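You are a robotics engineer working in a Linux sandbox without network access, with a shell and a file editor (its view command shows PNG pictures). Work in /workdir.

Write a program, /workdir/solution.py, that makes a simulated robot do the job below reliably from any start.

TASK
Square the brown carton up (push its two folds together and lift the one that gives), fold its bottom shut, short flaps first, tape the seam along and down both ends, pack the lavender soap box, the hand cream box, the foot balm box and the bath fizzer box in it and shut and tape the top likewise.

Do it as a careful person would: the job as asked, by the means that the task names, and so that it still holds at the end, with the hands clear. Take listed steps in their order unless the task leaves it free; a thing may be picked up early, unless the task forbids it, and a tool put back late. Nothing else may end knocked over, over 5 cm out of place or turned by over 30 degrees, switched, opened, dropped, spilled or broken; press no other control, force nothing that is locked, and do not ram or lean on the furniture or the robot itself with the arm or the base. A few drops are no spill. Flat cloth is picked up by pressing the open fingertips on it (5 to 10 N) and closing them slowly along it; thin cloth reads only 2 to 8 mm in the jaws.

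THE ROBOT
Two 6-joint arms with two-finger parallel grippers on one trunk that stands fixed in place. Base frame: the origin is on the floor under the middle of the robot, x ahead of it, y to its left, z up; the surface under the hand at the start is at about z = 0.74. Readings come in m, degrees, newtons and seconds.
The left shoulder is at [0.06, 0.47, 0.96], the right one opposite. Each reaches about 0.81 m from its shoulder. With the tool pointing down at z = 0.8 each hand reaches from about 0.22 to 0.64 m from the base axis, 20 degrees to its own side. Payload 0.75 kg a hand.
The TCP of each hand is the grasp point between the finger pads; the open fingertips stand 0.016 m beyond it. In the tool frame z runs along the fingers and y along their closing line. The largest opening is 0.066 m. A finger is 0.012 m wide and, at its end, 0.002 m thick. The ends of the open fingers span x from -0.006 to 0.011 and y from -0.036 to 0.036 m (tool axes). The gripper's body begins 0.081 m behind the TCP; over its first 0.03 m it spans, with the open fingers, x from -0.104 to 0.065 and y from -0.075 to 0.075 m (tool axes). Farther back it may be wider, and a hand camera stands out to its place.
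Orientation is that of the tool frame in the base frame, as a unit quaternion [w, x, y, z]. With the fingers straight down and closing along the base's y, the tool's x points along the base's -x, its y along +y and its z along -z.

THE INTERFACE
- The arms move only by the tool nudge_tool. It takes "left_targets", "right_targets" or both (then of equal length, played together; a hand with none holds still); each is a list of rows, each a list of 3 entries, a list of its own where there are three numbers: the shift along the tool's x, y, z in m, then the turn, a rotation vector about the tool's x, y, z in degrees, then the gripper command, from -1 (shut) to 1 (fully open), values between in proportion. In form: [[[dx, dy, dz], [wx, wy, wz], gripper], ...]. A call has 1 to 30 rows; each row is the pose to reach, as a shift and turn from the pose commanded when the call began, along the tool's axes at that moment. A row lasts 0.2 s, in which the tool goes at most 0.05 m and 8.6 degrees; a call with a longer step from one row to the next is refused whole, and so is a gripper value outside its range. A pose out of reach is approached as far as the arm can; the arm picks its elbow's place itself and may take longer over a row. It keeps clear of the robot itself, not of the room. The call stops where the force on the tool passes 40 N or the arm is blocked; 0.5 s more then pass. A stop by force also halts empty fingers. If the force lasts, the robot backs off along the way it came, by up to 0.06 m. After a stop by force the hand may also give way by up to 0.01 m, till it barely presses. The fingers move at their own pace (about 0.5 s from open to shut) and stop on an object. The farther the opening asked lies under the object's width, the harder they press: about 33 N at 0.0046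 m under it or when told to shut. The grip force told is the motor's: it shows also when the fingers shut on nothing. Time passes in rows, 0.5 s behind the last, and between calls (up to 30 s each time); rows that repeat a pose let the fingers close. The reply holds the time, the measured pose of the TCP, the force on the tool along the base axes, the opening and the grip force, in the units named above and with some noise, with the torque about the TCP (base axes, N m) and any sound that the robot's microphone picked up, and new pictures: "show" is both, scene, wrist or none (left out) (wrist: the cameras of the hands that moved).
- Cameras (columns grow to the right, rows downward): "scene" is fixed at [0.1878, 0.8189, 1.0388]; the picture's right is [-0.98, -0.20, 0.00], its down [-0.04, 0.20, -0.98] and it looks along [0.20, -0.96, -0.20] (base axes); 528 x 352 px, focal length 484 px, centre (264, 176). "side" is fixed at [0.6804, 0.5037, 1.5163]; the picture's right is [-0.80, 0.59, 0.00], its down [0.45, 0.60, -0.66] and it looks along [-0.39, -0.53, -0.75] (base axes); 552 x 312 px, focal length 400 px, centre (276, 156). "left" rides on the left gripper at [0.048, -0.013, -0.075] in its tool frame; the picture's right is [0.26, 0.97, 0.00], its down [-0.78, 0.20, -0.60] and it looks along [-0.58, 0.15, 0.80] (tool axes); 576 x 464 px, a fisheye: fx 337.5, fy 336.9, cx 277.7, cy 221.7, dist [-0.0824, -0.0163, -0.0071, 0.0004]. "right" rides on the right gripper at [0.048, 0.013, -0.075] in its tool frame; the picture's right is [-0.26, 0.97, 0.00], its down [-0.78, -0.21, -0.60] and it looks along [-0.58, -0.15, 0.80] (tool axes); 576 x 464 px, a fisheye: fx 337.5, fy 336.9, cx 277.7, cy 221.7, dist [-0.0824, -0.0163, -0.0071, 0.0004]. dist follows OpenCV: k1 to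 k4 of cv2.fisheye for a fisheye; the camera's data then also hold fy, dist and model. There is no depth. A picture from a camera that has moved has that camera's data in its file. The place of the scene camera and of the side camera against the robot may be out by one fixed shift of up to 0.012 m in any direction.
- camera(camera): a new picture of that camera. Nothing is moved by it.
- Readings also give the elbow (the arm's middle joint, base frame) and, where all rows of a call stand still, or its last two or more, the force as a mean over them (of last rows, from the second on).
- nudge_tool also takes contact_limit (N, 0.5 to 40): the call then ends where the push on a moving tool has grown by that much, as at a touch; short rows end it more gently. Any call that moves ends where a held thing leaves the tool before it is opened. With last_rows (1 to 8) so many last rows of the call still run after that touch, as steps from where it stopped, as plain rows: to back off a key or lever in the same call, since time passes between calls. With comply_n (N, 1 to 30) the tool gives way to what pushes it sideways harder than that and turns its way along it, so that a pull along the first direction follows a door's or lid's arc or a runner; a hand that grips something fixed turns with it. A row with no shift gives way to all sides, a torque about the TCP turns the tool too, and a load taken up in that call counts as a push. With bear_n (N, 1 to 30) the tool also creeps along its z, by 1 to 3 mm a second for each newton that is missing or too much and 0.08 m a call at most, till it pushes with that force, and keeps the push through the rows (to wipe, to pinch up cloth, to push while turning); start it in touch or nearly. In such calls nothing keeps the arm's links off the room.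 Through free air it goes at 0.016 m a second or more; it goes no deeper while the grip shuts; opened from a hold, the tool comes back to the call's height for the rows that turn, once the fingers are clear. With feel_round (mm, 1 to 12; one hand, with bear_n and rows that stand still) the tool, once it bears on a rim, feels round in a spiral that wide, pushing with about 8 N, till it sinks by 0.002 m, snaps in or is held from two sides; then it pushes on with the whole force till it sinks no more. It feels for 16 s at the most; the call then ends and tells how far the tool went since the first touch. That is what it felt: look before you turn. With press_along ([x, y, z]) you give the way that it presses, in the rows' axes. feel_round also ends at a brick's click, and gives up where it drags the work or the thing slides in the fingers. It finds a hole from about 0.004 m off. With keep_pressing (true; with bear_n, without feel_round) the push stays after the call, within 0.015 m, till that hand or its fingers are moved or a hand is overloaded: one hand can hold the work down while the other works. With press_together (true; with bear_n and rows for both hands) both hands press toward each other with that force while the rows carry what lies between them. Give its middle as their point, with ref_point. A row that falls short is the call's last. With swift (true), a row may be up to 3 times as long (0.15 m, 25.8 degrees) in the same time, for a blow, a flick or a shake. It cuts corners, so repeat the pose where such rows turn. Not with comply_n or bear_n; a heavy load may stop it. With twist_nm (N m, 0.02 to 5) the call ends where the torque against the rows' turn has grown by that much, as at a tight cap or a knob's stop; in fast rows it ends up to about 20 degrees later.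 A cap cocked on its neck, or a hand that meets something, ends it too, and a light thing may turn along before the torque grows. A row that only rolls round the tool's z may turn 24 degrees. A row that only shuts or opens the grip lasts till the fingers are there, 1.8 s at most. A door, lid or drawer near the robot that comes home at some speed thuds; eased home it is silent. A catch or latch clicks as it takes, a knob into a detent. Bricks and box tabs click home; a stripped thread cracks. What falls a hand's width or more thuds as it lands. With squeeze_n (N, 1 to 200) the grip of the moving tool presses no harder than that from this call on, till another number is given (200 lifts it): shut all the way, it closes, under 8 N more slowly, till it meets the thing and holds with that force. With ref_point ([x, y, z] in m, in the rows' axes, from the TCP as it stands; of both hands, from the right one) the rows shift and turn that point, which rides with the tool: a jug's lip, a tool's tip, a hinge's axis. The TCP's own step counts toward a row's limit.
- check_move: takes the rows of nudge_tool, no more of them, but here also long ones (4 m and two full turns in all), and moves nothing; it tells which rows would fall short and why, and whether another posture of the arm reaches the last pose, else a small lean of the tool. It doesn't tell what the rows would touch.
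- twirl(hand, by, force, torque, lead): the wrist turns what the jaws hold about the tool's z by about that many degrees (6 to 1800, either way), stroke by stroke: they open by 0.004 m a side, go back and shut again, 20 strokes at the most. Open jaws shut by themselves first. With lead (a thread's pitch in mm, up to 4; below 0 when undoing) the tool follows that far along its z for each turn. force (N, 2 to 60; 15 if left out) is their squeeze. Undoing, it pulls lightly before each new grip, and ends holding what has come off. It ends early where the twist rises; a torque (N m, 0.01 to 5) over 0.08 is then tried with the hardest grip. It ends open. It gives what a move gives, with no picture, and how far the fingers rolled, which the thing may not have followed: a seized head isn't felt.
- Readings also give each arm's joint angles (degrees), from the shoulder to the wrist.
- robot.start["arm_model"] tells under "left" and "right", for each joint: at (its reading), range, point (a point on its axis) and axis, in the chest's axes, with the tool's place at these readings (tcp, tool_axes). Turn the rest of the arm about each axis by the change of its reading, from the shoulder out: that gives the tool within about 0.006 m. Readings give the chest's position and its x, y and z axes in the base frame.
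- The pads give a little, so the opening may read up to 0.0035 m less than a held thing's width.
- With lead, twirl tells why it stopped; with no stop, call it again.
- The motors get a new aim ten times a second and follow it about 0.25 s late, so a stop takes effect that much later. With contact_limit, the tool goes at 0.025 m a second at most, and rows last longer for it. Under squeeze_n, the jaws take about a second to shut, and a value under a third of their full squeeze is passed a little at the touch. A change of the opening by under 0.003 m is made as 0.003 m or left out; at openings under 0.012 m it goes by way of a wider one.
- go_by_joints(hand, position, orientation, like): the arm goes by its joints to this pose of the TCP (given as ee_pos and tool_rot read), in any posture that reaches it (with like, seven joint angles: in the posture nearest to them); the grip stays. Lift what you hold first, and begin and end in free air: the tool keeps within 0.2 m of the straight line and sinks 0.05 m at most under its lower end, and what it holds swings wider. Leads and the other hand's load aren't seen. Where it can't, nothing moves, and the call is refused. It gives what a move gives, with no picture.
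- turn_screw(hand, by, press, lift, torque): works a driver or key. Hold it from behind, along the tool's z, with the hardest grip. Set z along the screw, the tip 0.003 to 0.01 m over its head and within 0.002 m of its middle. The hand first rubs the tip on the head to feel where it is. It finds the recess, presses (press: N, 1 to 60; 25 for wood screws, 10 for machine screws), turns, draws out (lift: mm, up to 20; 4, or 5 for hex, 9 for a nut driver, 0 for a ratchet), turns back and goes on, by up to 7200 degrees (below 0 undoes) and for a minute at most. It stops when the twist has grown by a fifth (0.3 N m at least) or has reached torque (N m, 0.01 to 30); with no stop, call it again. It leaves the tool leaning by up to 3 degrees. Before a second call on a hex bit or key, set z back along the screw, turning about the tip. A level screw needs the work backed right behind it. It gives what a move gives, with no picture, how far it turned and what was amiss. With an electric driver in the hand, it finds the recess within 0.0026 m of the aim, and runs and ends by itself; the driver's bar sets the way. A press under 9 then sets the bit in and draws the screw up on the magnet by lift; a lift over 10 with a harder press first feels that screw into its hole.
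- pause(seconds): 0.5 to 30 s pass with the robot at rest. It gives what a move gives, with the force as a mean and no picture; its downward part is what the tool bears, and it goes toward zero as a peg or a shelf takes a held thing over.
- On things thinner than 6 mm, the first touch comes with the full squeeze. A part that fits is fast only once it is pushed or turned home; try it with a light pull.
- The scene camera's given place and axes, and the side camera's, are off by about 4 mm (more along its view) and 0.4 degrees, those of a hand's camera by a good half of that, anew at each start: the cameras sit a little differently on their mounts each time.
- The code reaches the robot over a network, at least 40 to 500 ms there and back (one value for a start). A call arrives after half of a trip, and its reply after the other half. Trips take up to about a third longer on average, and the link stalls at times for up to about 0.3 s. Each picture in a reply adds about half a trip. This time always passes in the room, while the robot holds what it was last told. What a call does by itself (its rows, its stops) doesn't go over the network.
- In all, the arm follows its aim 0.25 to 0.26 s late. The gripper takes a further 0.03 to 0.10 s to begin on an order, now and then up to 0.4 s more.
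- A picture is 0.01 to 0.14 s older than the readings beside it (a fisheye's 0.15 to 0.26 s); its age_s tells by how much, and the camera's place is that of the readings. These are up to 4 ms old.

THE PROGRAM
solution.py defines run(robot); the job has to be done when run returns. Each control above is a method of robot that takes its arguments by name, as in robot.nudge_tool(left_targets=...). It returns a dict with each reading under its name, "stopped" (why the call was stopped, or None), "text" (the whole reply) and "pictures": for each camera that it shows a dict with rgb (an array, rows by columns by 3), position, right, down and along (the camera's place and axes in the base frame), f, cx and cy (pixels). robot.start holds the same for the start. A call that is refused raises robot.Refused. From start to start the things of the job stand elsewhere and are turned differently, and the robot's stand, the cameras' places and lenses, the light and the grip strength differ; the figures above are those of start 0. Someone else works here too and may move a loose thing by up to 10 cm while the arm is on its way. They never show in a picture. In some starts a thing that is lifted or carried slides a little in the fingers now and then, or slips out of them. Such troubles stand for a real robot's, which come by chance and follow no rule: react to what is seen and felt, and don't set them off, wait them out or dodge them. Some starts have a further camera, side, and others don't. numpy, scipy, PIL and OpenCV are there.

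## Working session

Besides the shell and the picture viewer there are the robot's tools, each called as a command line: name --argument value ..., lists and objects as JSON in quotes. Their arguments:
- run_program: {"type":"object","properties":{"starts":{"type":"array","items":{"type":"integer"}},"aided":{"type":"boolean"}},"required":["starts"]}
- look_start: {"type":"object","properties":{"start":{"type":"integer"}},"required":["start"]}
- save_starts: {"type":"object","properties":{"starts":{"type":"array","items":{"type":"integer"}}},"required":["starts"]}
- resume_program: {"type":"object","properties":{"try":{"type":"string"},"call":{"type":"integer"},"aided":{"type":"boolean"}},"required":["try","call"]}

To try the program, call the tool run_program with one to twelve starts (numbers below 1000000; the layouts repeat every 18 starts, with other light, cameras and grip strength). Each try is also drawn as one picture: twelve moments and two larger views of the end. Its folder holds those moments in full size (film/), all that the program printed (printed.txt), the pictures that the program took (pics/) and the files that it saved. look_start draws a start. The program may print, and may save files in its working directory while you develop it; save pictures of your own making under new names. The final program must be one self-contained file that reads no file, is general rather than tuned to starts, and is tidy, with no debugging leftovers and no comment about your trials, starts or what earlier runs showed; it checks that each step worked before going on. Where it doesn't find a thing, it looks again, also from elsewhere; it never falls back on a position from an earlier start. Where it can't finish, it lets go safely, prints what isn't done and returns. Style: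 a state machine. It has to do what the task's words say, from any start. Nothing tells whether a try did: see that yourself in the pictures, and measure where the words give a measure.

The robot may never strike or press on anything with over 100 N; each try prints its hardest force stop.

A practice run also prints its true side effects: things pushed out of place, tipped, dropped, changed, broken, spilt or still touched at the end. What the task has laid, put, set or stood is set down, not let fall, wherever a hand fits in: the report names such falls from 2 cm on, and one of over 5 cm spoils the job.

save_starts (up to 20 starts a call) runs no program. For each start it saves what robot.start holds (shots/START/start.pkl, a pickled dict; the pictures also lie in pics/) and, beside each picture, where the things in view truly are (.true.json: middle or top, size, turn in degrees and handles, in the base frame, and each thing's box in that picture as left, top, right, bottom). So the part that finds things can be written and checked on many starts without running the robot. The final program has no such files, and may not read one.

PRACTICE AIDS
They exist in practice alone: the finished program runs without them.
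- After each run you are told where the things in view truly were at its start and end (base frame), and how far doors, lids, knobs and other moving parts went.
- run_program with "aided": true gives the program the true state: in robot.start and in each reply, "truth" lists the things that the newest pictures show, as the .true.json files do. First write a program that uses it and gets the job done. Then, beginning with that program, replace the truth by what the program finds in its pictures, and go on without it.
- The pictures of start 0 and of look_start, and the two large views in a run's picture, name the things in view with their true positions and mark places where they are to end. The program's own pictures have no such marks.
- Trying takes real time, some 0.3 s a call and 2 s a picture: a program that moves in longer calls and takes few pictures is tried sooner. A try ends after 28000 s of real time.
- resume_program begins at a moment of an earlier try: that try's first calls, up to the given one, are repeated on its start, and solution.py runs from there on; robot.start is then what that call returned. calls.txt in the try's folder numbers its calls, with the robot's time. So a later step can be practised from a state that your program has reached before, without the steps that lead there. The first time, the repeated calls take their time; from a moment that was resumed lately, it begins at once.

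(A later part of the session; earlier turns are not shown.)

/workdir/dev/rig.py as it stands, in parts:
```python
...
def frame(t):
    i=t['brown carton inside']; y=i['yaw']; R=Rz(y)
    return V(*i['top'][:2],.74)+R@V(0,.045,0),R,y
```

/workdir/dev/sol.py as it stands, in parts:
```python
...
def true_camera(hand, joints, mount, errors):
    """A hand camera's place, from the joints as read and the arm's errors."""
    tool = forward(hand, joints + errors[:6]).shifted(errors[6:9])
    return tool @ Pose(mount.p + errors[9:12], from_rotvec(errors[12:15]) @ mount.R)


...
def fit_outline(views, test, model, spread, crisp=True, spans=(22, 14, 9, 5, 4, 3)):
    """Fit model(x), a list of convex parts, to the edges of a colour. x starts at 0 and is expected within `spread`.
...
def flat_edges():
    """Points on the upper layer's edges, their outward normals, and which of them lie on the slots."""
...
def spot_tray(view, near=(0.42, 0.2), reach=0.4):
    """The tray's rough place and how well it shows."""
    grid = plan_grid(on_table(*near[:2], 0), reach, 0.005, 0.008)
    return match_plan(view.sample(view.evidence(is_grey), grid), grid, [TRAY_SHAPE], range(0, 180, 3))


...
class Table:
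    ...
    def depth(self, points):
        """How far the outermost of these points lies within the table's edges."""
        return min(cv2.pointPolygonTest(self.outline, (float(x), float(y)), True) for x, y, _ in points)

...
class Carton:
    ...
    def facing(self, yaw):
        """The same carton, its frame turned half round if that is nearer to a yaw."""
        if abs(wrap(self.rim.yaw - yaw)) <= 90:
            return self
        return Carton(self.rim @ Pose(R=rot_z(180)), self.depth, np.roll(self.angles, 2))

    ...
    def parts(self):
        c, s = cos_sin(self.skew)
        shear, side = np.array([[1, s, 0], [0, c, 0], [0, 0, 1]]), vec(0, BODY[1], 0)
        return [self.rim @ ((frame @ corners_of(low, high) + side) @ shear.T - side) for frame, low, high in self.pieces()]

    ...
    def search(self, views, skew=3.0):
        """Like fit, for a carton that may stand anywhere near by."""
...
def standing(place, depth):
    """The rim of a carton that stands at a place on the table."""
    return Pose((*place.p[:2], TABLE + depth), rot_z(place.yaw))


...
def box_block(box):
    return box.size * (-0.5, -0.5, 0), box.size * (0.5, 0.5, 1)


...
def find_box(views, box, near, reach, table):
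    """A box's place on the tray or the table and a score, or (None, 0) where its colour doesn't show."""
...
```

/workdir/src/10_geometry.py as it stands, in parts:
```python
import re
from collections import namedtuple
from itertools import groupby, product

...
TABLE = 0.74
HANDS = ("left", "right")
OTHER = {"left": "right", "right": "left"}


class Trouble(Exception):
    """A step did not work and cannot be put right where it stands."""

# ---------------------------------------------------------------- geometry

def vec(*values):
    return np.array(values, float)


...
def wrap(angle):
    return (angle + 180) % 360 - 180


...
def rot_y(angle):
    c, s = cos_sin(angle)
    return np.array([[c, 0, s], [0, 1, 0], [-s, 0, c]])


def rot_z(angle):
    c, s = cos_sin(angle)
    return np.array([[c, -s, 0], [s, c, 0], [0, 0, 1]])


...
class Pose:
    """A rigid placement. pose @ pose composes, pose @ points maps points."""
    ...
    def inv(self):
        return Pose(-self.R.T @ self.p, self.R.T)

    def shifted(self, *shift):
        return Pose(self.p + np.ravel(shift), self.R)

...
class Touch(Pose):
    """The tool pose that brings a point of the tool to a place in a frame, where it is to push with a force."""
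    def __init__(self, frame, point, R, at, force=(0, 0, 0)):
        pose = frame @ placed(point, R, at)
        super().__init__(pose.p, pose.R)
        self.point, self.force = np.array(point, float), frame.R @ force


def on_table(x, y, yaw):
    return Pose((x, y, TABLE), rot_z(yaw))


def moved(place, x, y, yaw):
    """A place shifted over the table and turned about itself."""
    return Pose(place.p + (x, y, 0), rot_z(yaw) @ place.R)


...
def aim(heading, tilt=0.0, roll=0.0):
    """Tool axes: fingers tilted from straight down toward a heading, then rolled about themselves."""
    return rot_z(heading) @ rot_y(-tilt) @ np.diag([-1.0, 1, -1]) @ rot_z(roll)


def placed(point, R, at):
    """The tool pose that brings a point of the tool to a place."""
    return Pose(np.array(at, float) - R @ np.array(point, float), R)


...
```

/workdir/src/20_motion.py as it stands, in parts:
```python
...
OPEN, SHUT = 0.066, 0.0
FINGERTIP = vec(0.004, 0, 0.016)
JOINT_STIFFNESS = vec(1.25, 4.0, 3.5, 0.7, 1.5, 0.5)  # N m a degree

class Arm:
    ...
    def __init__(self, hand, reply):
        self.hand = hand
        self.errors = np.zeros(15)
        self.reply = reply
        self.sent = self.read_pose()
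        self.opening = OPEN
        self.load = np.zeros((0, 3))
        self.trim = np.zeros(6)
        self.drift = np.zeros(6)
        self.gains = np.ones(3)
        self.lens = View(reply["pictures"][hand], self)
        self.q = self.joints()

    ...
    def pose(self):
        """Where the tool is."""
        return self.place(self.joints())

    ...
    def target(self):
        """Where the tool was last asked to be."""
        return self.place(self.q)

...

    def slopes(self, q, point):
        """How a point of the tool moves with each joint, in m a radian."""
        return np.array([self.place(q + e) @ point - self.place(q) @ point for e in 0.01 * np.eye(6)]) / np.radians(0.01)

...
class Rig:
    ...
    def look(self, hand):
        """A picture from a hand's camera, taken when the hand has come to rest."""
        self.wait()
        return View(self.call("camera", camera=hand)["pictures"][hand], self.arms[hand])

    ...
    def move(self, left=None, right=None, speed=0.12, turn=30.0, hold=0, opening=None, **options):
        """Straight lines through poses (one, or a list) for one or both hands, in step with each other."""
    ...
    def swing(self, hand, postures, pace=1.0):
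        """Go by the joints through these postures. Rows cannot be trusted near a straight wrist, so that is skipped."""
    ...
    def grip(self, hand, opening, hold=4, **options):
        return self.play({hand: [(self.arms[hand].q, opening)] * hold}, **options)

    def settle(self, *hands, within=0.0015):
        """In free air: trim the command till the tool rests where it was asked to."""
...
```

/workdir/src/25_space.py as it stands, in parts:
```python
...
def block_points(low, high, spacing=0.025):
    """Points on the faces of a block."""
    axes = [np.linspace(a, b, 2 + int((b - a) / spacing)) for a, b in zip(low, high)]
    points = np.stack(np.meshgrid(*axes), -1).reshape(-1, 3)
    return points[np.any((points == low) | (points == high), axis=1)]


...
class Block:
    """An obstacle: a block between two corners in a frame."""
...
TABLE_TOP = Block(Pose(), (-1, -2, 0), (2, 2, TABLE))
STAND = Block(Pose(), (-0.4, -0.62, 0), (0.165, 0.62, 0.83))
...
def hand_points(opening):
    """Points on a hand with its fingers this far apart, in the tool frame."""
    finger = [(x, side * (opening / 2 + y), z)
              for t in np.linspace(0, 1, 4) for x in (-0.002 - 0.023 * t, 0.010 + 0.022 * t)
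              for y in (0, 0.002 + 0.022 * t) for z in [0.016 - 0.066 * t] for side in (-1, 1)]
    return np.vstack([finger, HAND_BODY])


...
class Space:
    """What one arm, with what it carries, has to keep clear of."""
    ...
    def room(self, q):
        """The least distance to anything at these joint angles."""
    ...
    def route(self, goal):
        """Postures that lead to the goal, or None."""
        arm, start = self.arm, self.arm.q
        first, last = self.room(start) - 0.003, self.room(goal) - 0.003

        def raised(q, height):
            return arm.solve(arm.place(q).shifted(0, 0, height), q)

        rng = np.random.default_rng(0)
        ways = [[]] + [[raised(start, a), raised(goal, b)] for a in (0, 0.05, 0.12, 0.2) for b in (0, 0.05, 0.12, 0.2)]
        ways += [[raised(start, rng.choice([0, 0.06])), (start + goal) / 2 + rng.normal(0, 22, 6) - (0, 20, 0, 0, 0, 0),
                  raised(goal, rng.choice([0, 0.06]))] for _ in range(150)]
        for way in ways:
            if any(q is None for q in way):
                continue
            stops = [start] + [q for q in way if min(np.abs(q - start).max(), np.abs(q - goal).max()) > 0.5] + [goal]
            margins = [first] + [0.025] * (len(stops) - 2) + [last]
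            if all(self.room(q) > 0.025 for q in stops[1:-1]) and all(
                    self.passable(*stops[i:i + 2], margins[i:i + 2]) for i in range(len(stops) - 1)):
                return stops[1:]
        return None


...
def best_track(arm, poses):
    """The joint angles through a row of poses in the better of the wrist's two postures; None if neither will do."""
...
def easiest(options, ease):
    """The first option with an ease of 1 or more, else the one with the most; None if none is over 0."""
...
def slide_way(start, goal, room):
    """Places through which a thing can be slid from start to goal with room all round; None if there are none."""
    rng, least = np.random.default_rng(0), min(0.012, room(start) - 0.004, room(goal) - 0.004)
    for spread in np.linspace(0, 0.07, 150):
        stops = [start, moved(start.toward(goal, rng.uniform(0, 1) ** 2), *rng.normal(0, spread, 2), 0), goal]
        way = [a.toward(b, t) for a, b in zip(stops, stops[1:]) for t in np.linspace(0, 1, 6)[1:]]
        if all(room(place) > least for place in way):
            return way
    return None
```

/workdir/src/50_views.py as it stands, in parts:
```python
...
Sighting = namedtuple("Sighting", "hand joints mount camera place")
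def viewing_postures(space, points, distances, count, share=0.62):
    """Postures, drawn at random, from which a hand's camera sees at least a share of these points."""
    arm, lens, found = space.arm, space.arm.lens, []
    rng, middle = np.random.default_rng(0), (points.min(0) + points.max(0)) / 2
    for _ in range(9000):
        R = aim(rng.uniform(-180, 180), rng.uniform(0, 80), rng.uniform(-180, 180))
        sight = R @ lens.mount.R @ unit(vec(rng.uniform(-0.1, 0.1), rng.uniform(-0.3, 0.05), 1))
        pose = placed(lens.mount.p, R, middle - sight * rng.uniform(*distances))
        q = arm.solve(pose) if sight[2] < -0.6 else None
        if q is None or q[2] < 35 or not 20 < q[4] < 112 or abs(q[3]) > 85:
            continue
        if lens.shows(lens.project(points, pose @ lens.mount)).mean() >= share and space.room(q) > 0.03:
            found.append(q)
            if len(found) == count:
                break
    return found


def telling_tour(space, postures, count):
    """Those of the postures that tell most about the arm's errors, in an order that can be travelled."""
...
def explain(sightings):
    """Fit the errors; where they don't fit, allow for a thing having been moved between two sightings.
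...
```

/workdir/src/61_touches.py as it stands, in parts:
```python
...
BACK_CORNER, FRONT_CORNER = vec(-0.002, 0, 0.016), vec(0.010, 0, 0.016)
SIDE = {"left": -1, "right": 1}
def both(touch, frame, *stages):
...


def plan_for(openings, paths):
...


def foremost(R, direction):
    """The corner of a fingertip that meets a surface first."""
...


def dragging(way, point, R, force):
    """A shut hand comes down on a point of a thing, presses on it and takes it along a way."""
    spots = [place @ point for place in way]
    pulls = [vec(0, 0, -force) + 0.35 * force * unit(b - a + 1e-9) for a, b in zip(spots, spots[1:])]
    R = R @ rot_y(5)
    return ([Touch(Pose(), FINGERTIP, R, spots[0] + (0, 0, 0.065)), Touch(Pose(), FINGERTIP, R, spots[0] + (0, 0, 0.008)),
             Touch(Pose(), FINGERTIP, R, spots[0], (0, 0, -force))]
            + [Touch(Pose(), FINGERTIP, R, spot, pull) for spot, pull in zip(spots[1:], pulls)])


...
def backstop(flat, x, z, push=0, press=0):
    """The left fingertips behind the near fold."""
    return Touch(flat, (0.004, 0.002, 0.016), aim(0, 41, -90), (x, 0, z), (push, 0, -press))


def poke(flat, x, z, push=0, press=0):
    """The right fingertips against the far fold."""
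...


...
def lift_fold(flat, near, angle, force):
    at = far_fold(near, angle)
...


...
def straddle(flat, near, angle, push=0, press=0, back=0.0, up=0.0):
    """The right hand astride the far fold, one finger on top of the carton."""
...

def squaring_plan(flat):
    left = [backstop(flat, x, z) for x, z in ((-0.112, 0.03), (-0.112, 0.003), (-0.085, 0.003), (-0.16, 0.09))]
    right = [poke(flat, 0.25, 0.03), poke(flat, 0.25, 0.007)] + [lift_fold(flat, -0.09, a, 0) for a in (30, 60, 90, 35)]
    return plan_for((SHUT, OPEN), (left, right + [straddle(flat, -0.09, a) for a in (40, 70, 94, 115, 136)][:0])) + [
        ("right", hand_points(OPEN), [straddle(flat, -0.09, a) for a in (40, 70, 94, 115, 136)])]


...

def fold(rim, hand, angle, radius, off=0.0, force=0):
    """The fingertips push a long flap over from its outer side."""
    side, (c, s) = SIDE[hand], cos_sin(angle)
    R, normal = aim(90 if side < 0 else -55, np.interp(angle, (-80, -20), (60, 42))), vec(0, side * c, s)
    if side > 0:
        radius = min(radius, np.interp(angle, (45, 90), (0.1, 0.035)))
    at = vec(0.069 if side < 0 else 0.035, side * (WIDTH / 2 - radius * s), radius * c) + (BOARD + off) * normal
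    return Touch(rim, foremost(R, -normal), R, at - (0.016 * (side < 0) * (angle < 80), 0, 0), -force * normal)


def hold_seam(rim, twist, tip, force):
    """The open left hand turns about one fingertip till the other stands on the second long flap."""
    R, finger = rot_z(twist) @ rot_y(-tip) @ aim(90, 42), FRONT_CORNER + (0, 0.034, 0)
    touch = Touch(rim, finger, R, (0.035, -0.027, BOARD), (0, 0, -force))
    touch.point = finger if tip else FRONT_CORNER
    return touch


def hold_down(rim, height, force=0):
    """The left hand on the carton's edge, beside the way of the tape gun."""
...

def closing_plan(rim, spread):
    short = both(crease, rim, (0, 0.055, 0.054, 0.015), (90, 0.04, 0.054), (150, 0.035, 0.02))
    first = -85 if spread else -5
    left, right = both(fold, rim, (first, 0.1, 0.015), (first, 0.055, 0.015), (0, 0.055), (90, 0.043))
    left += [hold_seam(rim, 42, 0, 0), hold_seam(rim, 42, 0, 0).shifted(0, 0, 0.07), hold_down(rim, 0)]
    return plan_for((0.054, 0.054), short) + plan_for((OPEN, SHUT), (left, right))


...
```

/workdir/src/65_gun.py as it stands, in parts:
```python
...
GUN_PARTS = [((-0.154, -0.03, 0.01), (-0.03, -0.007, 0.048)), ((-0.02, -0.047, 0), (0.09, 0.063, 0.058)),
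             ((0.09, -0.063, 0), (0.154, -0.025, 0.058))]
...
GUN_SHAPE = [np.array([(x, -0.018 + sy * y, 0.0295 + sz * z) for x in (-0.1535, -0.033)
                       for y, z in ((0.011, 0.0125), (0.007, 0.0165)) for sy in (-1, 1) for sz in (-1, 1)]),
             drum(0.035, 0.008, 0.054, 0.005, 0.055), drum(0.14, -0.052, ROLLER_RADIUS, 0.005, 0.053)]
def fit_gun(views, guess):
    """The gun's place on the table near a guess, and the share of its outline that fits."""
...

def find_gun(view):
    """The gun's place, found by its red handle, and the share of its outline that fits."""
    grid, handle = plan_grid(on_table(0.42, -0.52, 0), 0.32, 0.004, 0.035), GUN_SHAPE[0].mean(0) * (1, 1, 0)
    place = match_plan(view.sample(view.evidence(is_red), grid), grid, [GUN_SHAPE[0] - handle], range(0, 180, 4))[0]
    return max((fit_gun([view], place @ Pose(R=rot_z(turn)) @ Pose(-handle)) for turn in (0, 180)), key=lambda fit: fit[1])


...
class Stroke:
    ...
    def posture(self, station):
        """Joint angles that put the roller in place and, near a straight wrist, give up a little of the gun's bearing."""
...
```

```bash
cd /workdir; python3 - <<'EOF'
import re
def sub(f,a,b):
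    s=open(f).read(); assert s.count(a)==1,(f,a,s.count(a)); open(f,'w').write(s.replace(a,b))
f='src/61_touches.py'
sub(f,"(0.004, 0.002, 0.016), aim(0, 41, -90)","(0.004, -0.002, 0.016), aim(0, 41, -90)")
sub(f,'''    left = [backstop(flat, x, z) for x, z in ((-0.112, 0.03), (-0.112, 0.003), (-0.085, 0.003), (-0.16, 0.09))]
    right = [poke(flat, 0.25, 0.03), poke(flat, 0.25, 0.007)] + [lift_fold(flat, -0.09, a, 0) for a in (30, 60, 90, 35)]
    return plan_for((SHUT, OPEN), (left, right + [straddle(flat, -0.09, a) for a in (40, 70, 94, 115, 136)][:0])) + [
        ("right", hand_points(OPEN), [straddle(flat, -0.09, a) for a in (40, 70, 94, 115, 136)])]
''','''    left = [backstop(flat, x, z) for x, z in ((-0.109, 0.04), (-0.112, 0.003), (-0.085, 0.003), (-0.16, 0.09))]
    right = [poke(flat, 0.248, 0.04), poke(flat, 0.25, 0.007)] + [lift_fold(flat, -0.09, a, 0) for a in (30, 60, 90, 35)]
    return plan_for((SHUT, OPEN), (left, right))


def straightening_plan(flat, first):
    left = [backstop(flat, x, z) for x, z in ((-0.125, 0.03), (NEAR_FOLD, 0.003), (-0.16, 0.09))]
    right = [straddle(flat, NEAR_FOLD, first, back=0.025, up=0.05)] + [straddle(flat, NEAR_FOLD, a) for a in (first, 94, 115, 136)]
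    return plan_for((SHUT, OPEN), (left, right))
''')
sub(f,'''    at = vec(0.069 if side < 0 else 0.035, side * (WIDTH / 2 - radius * s), radius * c) + (BOARD + off) * normal
    return Touch(rim, foremost(R, -normal), R, at - (0.016 * (side < 0) * (angle < 80), 0, 0), -force * normal)
''','''    at = vec(0.062 if side < 0 else 0.035, side * (WIDTH / 2 - radius * s), radius * c) + (BOARD + off) * normal
    return Touch(rim, foremost(R, -normal), R, at, -force * normal)
''')
sub(f,"(0.035, -0.027, BOARD), (0, 0, -force))","(0.028, -0.027, BOARD), (0, 0, -force))")
sub(f,'''def closing_plan(rim, spread):
    short = both(crease, rim, (0, 0.055, 0.054, 0.015), (90, 0.04, 0.054), (150, 0.035, 0.02))
    first = -85 if spread else -5
    left, right = both(fold, rim, (first, 0.1, 0.015), (first, 0.055, 0.015), (0, 0.055), (90, 0.043))
    left += [hold_seam(rim, 42, 0, 0), hold_seam(rim, 42, 0, 0).shifted(0, 0, 0.07), hold_down(rim, 0)]
    return plan_for((0.054, 0.054), short) + plan_for((OPEN, SHUT), (left, right))
''','''def folding_plan(rim, first):
    left, right = both(fold, rim, (first, 0.1, 0.015), (first, 0.055, 0.015), (max(first, 0), 0.055), (90, 0.043))
    left += [hold_seam(rim, 42, 0, 0), hold_seam(rim, 42, 0, 0).shifted(0, 0, 0.07), hold_down(rim, 0)]
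    return plan_for((OPEN, SHUT), (left, right))
''')
sub(f,'''def fold(rim, hand''','''def creasing_plan(rim):
    return plan_for((0.054, 0.054), both(crease, rim, (0, 0.085, 0.054, 0.015), (0, 0.055, 0.054), (90, 0.04, 0.054),
                                         (150, 0.035, 0.02)))


def fold(rim, hand''')
sub(f,'''    R = R @ rot_y(5)
''','')
f='src/10_geometry.py'
sub(f,"self.point, self.force = np.array(point, float), frame.R @ force","self.point, self.at, self.force = np.array(point, float), frame @ at, frame.R @ force")
f='src/61_touches.py'
sub(f,'''    R, finger = rot_z(twist) @ rot_y(-tip) @ aim(90, 42), FRONT_CORNER + (0, 0.034, 0)
    touch = Touch(rim, finger, R, (0.028, -0.027, BOARD), (0, 0, -force))
    touch.point = finger if tip else FRONT_CORNER
    return touch
''','''    R, finger = rot_z(twist) @ rot_y(-tip) @ aim(90, 42), vec(0, 0.034, 0)
    point = FRONT_CORNER + finger * (tip > 0)
    return Touch(rim, point, R, vec(0.028, -0.027, BOARD) + R @ (point - FRONT_CORNER - finger), (0, 0, -force))
''')
f='src/20_motion.py'
sub(f,'''    def slopes(self, q, point):''','''    def miss(self, touch):
        """From where a touch should be to where that point of the tool is."""
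        return self.pose @ touch.point - touch.at

    def slopes(self, q, point):''')
sub(f,"        self.load = np.zeros((0, 3))\n","        self.holds, self.load = None, NO_LOAD\n")
sub(f,"JOINT_STIFFNESS = vec(","NO_LOAD = np.zeros((0, 3))\nJOINT_STIFFNESS = vec(")
f='src/25_space.py'
sub(f,"        rng = np.random.default_rng(0)\n        ways = [[]]","        ways = [[]]")
s=open(f).read().replace("rng, least = np.random.default_rng(0), min(","least = min(").replace("rng.","RANDOM."); open(f,'w').write(s)
f='src/50_views.py'
s=open(f).read().replace("rng, middle = np.random.default_rng(0), (points","middle = (points").replace("rng.","RANDOM."); open(f,'w').write(s)
sub('src/10_geometry.py','''OTHER = {"left": "right", "right": "left"}
''','''OTHER = {"left": "right", "right": "left"}
RANDOM = np.random.default_rng(0)
''')
sub('src/10_geometry.py','''# ---------------------------------------------------------------- geometry
''','''def expect(condition, otherwise):
    if not condition:
        raise Trouble(otherwise)


# ---------------------------------------------------------------- geometry
''')
sub('src/10_geometry.py',"from collections import namedtuple","from collections import Counter, namedtuple")
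EOF
cat > src/70_bench.py <<'EOF'


# ----------------------------------------------------------- the workbench

PARKED = {"left": Pose((0.30, 0.42, 1.06), aim(0)), "right": Pose((0.30, -0.45, 1.06), aim(0))}
LOW_THINGS = Block(Pose(), (-1, -2, 0), (2, 2, TABLE + 0.06))


class Workbench(Rig):
    """The arms with what is known of the things on the table, and the ways to find, reach and shift these."""

    def __init__(self, robot):
        super().__init__(robot)
        self.table = self.flat = self.carton = self.tray = self.gun = None
        self.boxes, self.views, self.sightings = {}, [], []

    # Keeping clear.

    def obstacles(self, *without):
        """All that is not in a hand. Until the small things have been found, one layer stands for them."""
        if self.gun is None:
            return [STAND, self.table, LOW_THINGS]
        things = {name: [Block(place, *box_block(BOXES[name]))] for name, place in self.boxes.items()}
        things["tray"] = [Block(self.tray, *TRAY_BLOCK)]
        things["tape gun"] = [Block(self.gun, *part) for part in GUN_PARTS]
        things["carton"] = self.carton.blocks() if self.carton else [Block(self.flat, *FLAT_BLOCK)]
        without += (self.left.holds, self.right.holds)
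        return [STAND, self.table] + [block for name, blocks in things.items() if name not in without for block in blocks]

    def clearance(self, points, *without):
        return min(block.distance(points) for block in self.obstacles(*without))

    def ease(self, plan, *without):
        """How comfortably a plan can be carried out: 1 is ample, 0 is not at all."""
        tracks = []
        for hand, _, poses in plan:
            tracks.append(best_track(self.arms[hand], poses))
            if tracks[-1] is None:
                return 0.0
        blocks, least = self.obstacles(*without), min(1.0, *map(comfort, tracks))
        for (hand, points, _), track in zip(plan, tracks):
            for q in track:
                least = min(least, Space(self.arms[hand], blocks, points).room(q) / 0.015)
                if least <= 0:
                    return 0.0
        return least

    def space(self, hand):
        arm = self.arms[hand]
        return Space(arm, [TABLE_TOP] + self.obstacles(), np.vstack([hand_points(arm.opening), arm.load]), self.arms[OTHER[hand]])

    def travel(self, hand, goal):
        """Bring an arm round all obstacles into a posture. An idle other arm makes way if it has to."""
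        route = self.space(hand).route(goal)
        other = self.arms[OTHER[hand]]
        if not route and not other.holds and other.target.gap(PARKED[other.hand])[0] > 0.02:
            self.park(other.hand)
            route = self.space(hand).route(goal)
        expect(route, f"the {hand} hand finds no way to {np.round(self.arms[hand].place(goal).p, 3)}")
        expect(not self.swing(hand, route), f"the {hand} hand met something on its way")

    def go(self, hand, poses, opening=None):
        """Bring a hand to the first of these poses, in a posture that reaches the others too."""
        track = best_track(self.arms[hand], poses)
        expect(track, f"the {hand} hand cannot reach {np.round(poses[0].p, 3)}")
        if opening is not None and opening != self.arms[hand].opening:
            self.grip(hand, opening, 2)
        self.travel(hand, track[0])

    def park(self, hand):
        self.go(hand, [PARKED[hand]])

    def rise(self, *hands, height=0.06):
        """Stop pressing and go straight up."""
        self.move(**{hand: [self.arms[hand].pose, self.arms[hand].pose.shifted(0, 0, height)] for hand in hands}, speed=0.08)

    def work(self, touch, frame, *stages, **options):
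        """Take both hands through some stages of a piece of work."""
        self.move(*both(touch, frame, *stages), **options)

    # Finding things.

    def inspect(self, hand, points, count=1):
        """Pictures of some points from different sides, taken with little travel."""
        arm, views = self.arms[hand], []
        if arm.opening != OPEN:
            self.grip(hand, OPEN, 2)
        postures = viewing_postures(self.space(hand), points, (0.23, 0.38), 30, 0.75)
        while postures and len(views) < count:
            self.travel(hand, min(postures, key=lambda q: np.abs(q - arm.q).max()))
            views.append(self.look(hand))
            postures = [q for q in postures if np.linalg.norm(arm.place(q).p - arm.target.p) > 0.1]
        return views

    def sight(self, hand, name, count):
        """Look at the flat carton or the tray from several postures. Returns how many of the looks told its place."""
        shape, sight = {"flat": (flat_edges()[0][::6], sight_flat), "tray": (TRAY_SHAPE, sight_tray)}[name]
        place, found = getattr(self, name), 0
        self.grip(hand, OPEN, 1)
        space = self.space(hand)
        for q in telling_tour(space, viewing_postures(space, place @ shape, (0.21, 0.35), 70), count + 4):
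            self.travel(hand, q)
            view = self.look(hand)
            self.views.append(view)
            camera = sight(view, place)
            if camera is not None:
                self.sightings.append(Sighting(hand, view.joints, view.mount, camera, name))
                found += 1
            if found == count:
                break
        self.park(hand)
        return found

    def forget(self, name):
        """The flat carton or the tray no longer lies where it was sighted."""
        self.sightings = [s._replace(place=f"{name} until {len(self.sightings)}") if s.place == name else s
                          for s in self.sightings]

    def learn(self):
        """Work out the arms' errors, and where the flat carton and the tray lie, from all sightings so far."""
        self.sightings, (errors, places, _) = explain(self.sightings)
        for hand, arm in self.arms.items():
            arm.q = arm.q + errors[hand][:6] - arm.errors[:6]
            arm.errors = errors[hand]
        for view in self.views:
            view.pose = true_camera(view.hand, view.joints, view.mount, errors[view.hand])
        self.flat, self.tray = places.get("flat", self.flat), places.get("tray", self.tray)

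    def find_tray(self, views):
        guess = max((spot_tray(view, self.tray.p, 0.3) for view in views), key=lambda found: found[1])[0]
        guess = moved(guess, 0, 0, 180 * (abs(wrap(guess.yaw - self.tray.yaw)) > 90))
        x, share, _ = fit_outline(views, is_not_mat, lambda x: [moved(guess, *x) @ TRAY_SHAPE], vec(0.02, 0.02, 6), crisp=False)
        expect(share > 0.4, "the tray does not show")
        self.tray = moved(guess, *x)

    def find_boxes(self, views, names):
        """Find these boxes on the tray or round it, with more pictures if need be."""
        for name in names:
            for reach in (0.17, 0.3, 0.4):
                place, score = find_box(views, BOXES[name], self.tray.p, reach, self.table)
                if score > 0.25:
                    break
                views = self.inspect("left", self.tray @ (TRAY_SHAPE * reach / 0.2), 3)
            expect(score > 0.25, f"the {name} does not show")
            self.boxes[name] = place

    def find_gun(self, views):
        """Find the tape gun in these pictures or in new ones."""
        for _ in range(3):
            place, share = max(map(spot_gun, views), key=lambda found: found[1], default=(None, 0))
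            if share > 0.4:
                self.gun = fit_gun(views, place)[0]
                return
            views = self.inspect("right", (self.gun or on_table(0.44, -0.52, 0)) @ np.vstack(GUN_SHAPE), 2)
        raise Trouble("the tape gun does not show")

    def find_carton(self, skew=3.0):
        """Measure the opened carton with both cameras."""
        for _ in range(3):
            views = [view for hand in HANDS for view in self.inspect(hand, self.carton.points())]
            carton, share, _ = self.carton.fit(views, skew)
            if share < 0.55:
                carton, share, _ = self.carton.search(views, skew)
            if share > 0.45:
                self.carton = carton
                return
        raise Trouble("the carton does not stand as it should")

    def check_carton(self, *hands):
        """Make sure that the carton has stayed in its place while the hands were on their way."""
        carton, share, count = self.carton.fit([self.look(hand) for hand in hands])
        expect(count < 30 or share > 0.3 and carton.rim.gap(self.carton.rim)[0] < 0.012, "the carton has been moved")

    # Shifting things.

    def slide(self, way, grips, force, *without):
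        """Press on a thing and take it along a way. grips: for each hand, points on the thing and tool axes to choose from.

        Returns False, with nothing moved, if a hand cannot follow the way."""
        paths = {hand: easiest((dragging(way, point, R, force) for point, R in choices),
                               lambda path: self.ease([(hand, hand_points(SHUT), path)], *without))
                 for hand, choices in grips.items()}
        if not all(paths.values()):
            return False
        for hand, path in paths.items():
            self.go(hand, path, SHUT)
        self.move(**{hand: path[1] for hand, path in paths.items()}, speed=0.06)
        self.settle(*paths)
        self.move(**{hand: path[2] for hand, path in paths.items()}, speed=0.025, hold=1)
        self.move(**{hand: path[3:] for hand, path in paths.items()}, speed=0.06, turn=20, hold=1)
        self.rise(*paths, height=0.07)
        return True

    def slide_tray(self, goal):
        """Slide the tray, with what is on it, by a fingertip near its middle."""
        own = ("tray", *self.boxes)
        way = slide_way(self.tray, goal, lambda place: self.clearance(place @ block_points(*TRAY_BLOCK), *own))
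        expect(way, "there is no way to slide the tray")
        boxes = [Block(place, *box_block(BOXES[name])) for name, place in self.boxes.items()]
        spots = sorted(product(np.arange(-0.07, 0.071, 0.005), np.arange(-0.04, 0.041, 0.005), [TRAY_FLOOR]), key=np.linalg.norm)
        fingers = hand_points(SHUT)
        for hand, gap in product(HANDS, (0.008, 0.004)):
            axes = [aim(heading, 8, roll) for heading in (SIDE[hand] * 45, SIDE[hand] * 90, 0) for roll in (90, -90, 180)]
            grips = ((spot, R) for spot in spots for R in axes
                     if all(box.distance(placed(FINGERTIP, R, self.tray @ spot) @ fingers) > gap for box in boxes))
            if self.slide(way, {hand: islice(grips, 60)}, 12, *own):
                self.boxes = {name: goal @ self.tray.inv() @ place for name, place in self.boxes.items()}
                self.tray = goal
                return
        raise Trouble("neither hand can slide the tray")

    def pinch(self, hand, path, lift_speed=0.07):
        """Take the carton by a flap at the second of these poses, lead it through the rest and let go."""
        arm = self.arms[hand]
        self.go(hand, path, 0.04)
        self.check_carton(hand)
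        self.move(**{hand: path[1]}, speed=0.05)
        self.settle(hand, within=0.003)
        self.grip(hand, SHUT)
        expect(arm.width > 0.0005, "the fingers missed the flap")
        arm.holds = "carton"
        stopped = self.move(**{hand: path[2:]}, speed=lift_speed, turn=22, hold=1)
        self.grip(hand, 0.04, 3)
        self.move(**{hand: arm.target @ Pose((0, 0, -0.05))}, speed=0.06)
        arm.holds = None
        expect(not stopped, f"moving the carton was stopped: {stopped}")

    def carton_room(self, rim):
        """How well the carton would stand there: 1 is well on the table and clear of everything."""
        carton = self.carton.at(rim)
        return min(self.table.depth(carton.parts()[0]) / 0.008, self.clearance(carton.points(), "carton") / 0.015)

    def carry_carton(self, goal):
        """Take the carton by a flap to a place, or as far toward it as one grip reaches."""
        carton, loaded = self.carton, len(self.boxes) < len(BOXES)
        way = slide_way(carton.rim, goal, lambda rim: self.clearance(carton.at(rim).points(), "carton"))
        expect(way, "there is no way for the carton")
        upright = [k for k in range(4) if abs(carton.angles[k]) < 30]
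        for count in (10, 8, 6, 4, 2):
            rims = [carton.rim] + [rim.shifted(0, 0, 0.002 if loaded else 0.008) for rim in [carton.rim] + way[:count]]
            rims.append(way[count - 1].shifted(0, 0, -0.001))
            grips = ((hand, carton.pinch(k, lean, roll)) for k in upright for lean in (0, 15, 30)
                     for roll in (0, 180) for hand in HANDS for lean in {lean, -lean})
            plans = ([(hand, hand_points(0.04), [carton.rim @ hold @ Pose((0, 0, -0.045))] + [rim @ hold for rim in rims])]
                     for hand, hold in grips)
            plan = easiest(plans, lambda plan: self.ease(plan, "carton"))
            if plan:
                self.pinch(plan[0][0], plan[0][2])
                self.carton = carton.at(way[count - 1])
                return
        raise Trouble("neither hand can move the carton")

    def place_carton(self, ease, best):
        """Bring the carton to the place nearest to the best one where ease(carton) is good."""
        self.carton = self.carton.facing(best.yaw)
        places = [moved(best, x, y, yaw) for x in np.arange(-0.06, 0.16, 0.015) for y in np.arange(-0.15, 0.1, 0.015)
                  for yaw in (0, -10, 10, -20, 20, 30)]
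        rims = [standing(place, self.carton.depth) for place in sorted(places, key=lambda place: np.dot(best.gap(place), (1, 0.002)))]
        goal = easiest(rims, lambda rim: self.table.depth([rim.p]) > 0.07 and ease(self.carton.at(rim))
                       and min(self.carton_room(rim), ease(self.carton.at(rim))))
        expect(goal, "there is no place on the table for the next step")
        for _ in range(4):
            distance, angle = self.carton.rim.gap(goal)
            if distance < 0.025 and angle < 8 and min(ease(self.carton), self.carton_room(self.carton.rim)) > 0.3 * ease(self.carton.at(goal)):
                return
            self.carry_carton(goal)
            self.find_carton()
        raise Trouble("the carton could not be brought to its place")
EOF
sed -i 's/from itertools import groupby, product/from itertools import groupby, islice, product/' src/10_geometry.py; sed -i 's/^def find_gun(view)/def spot_gun(view)/' src/65_gun.py
```

```text
(no output)
```

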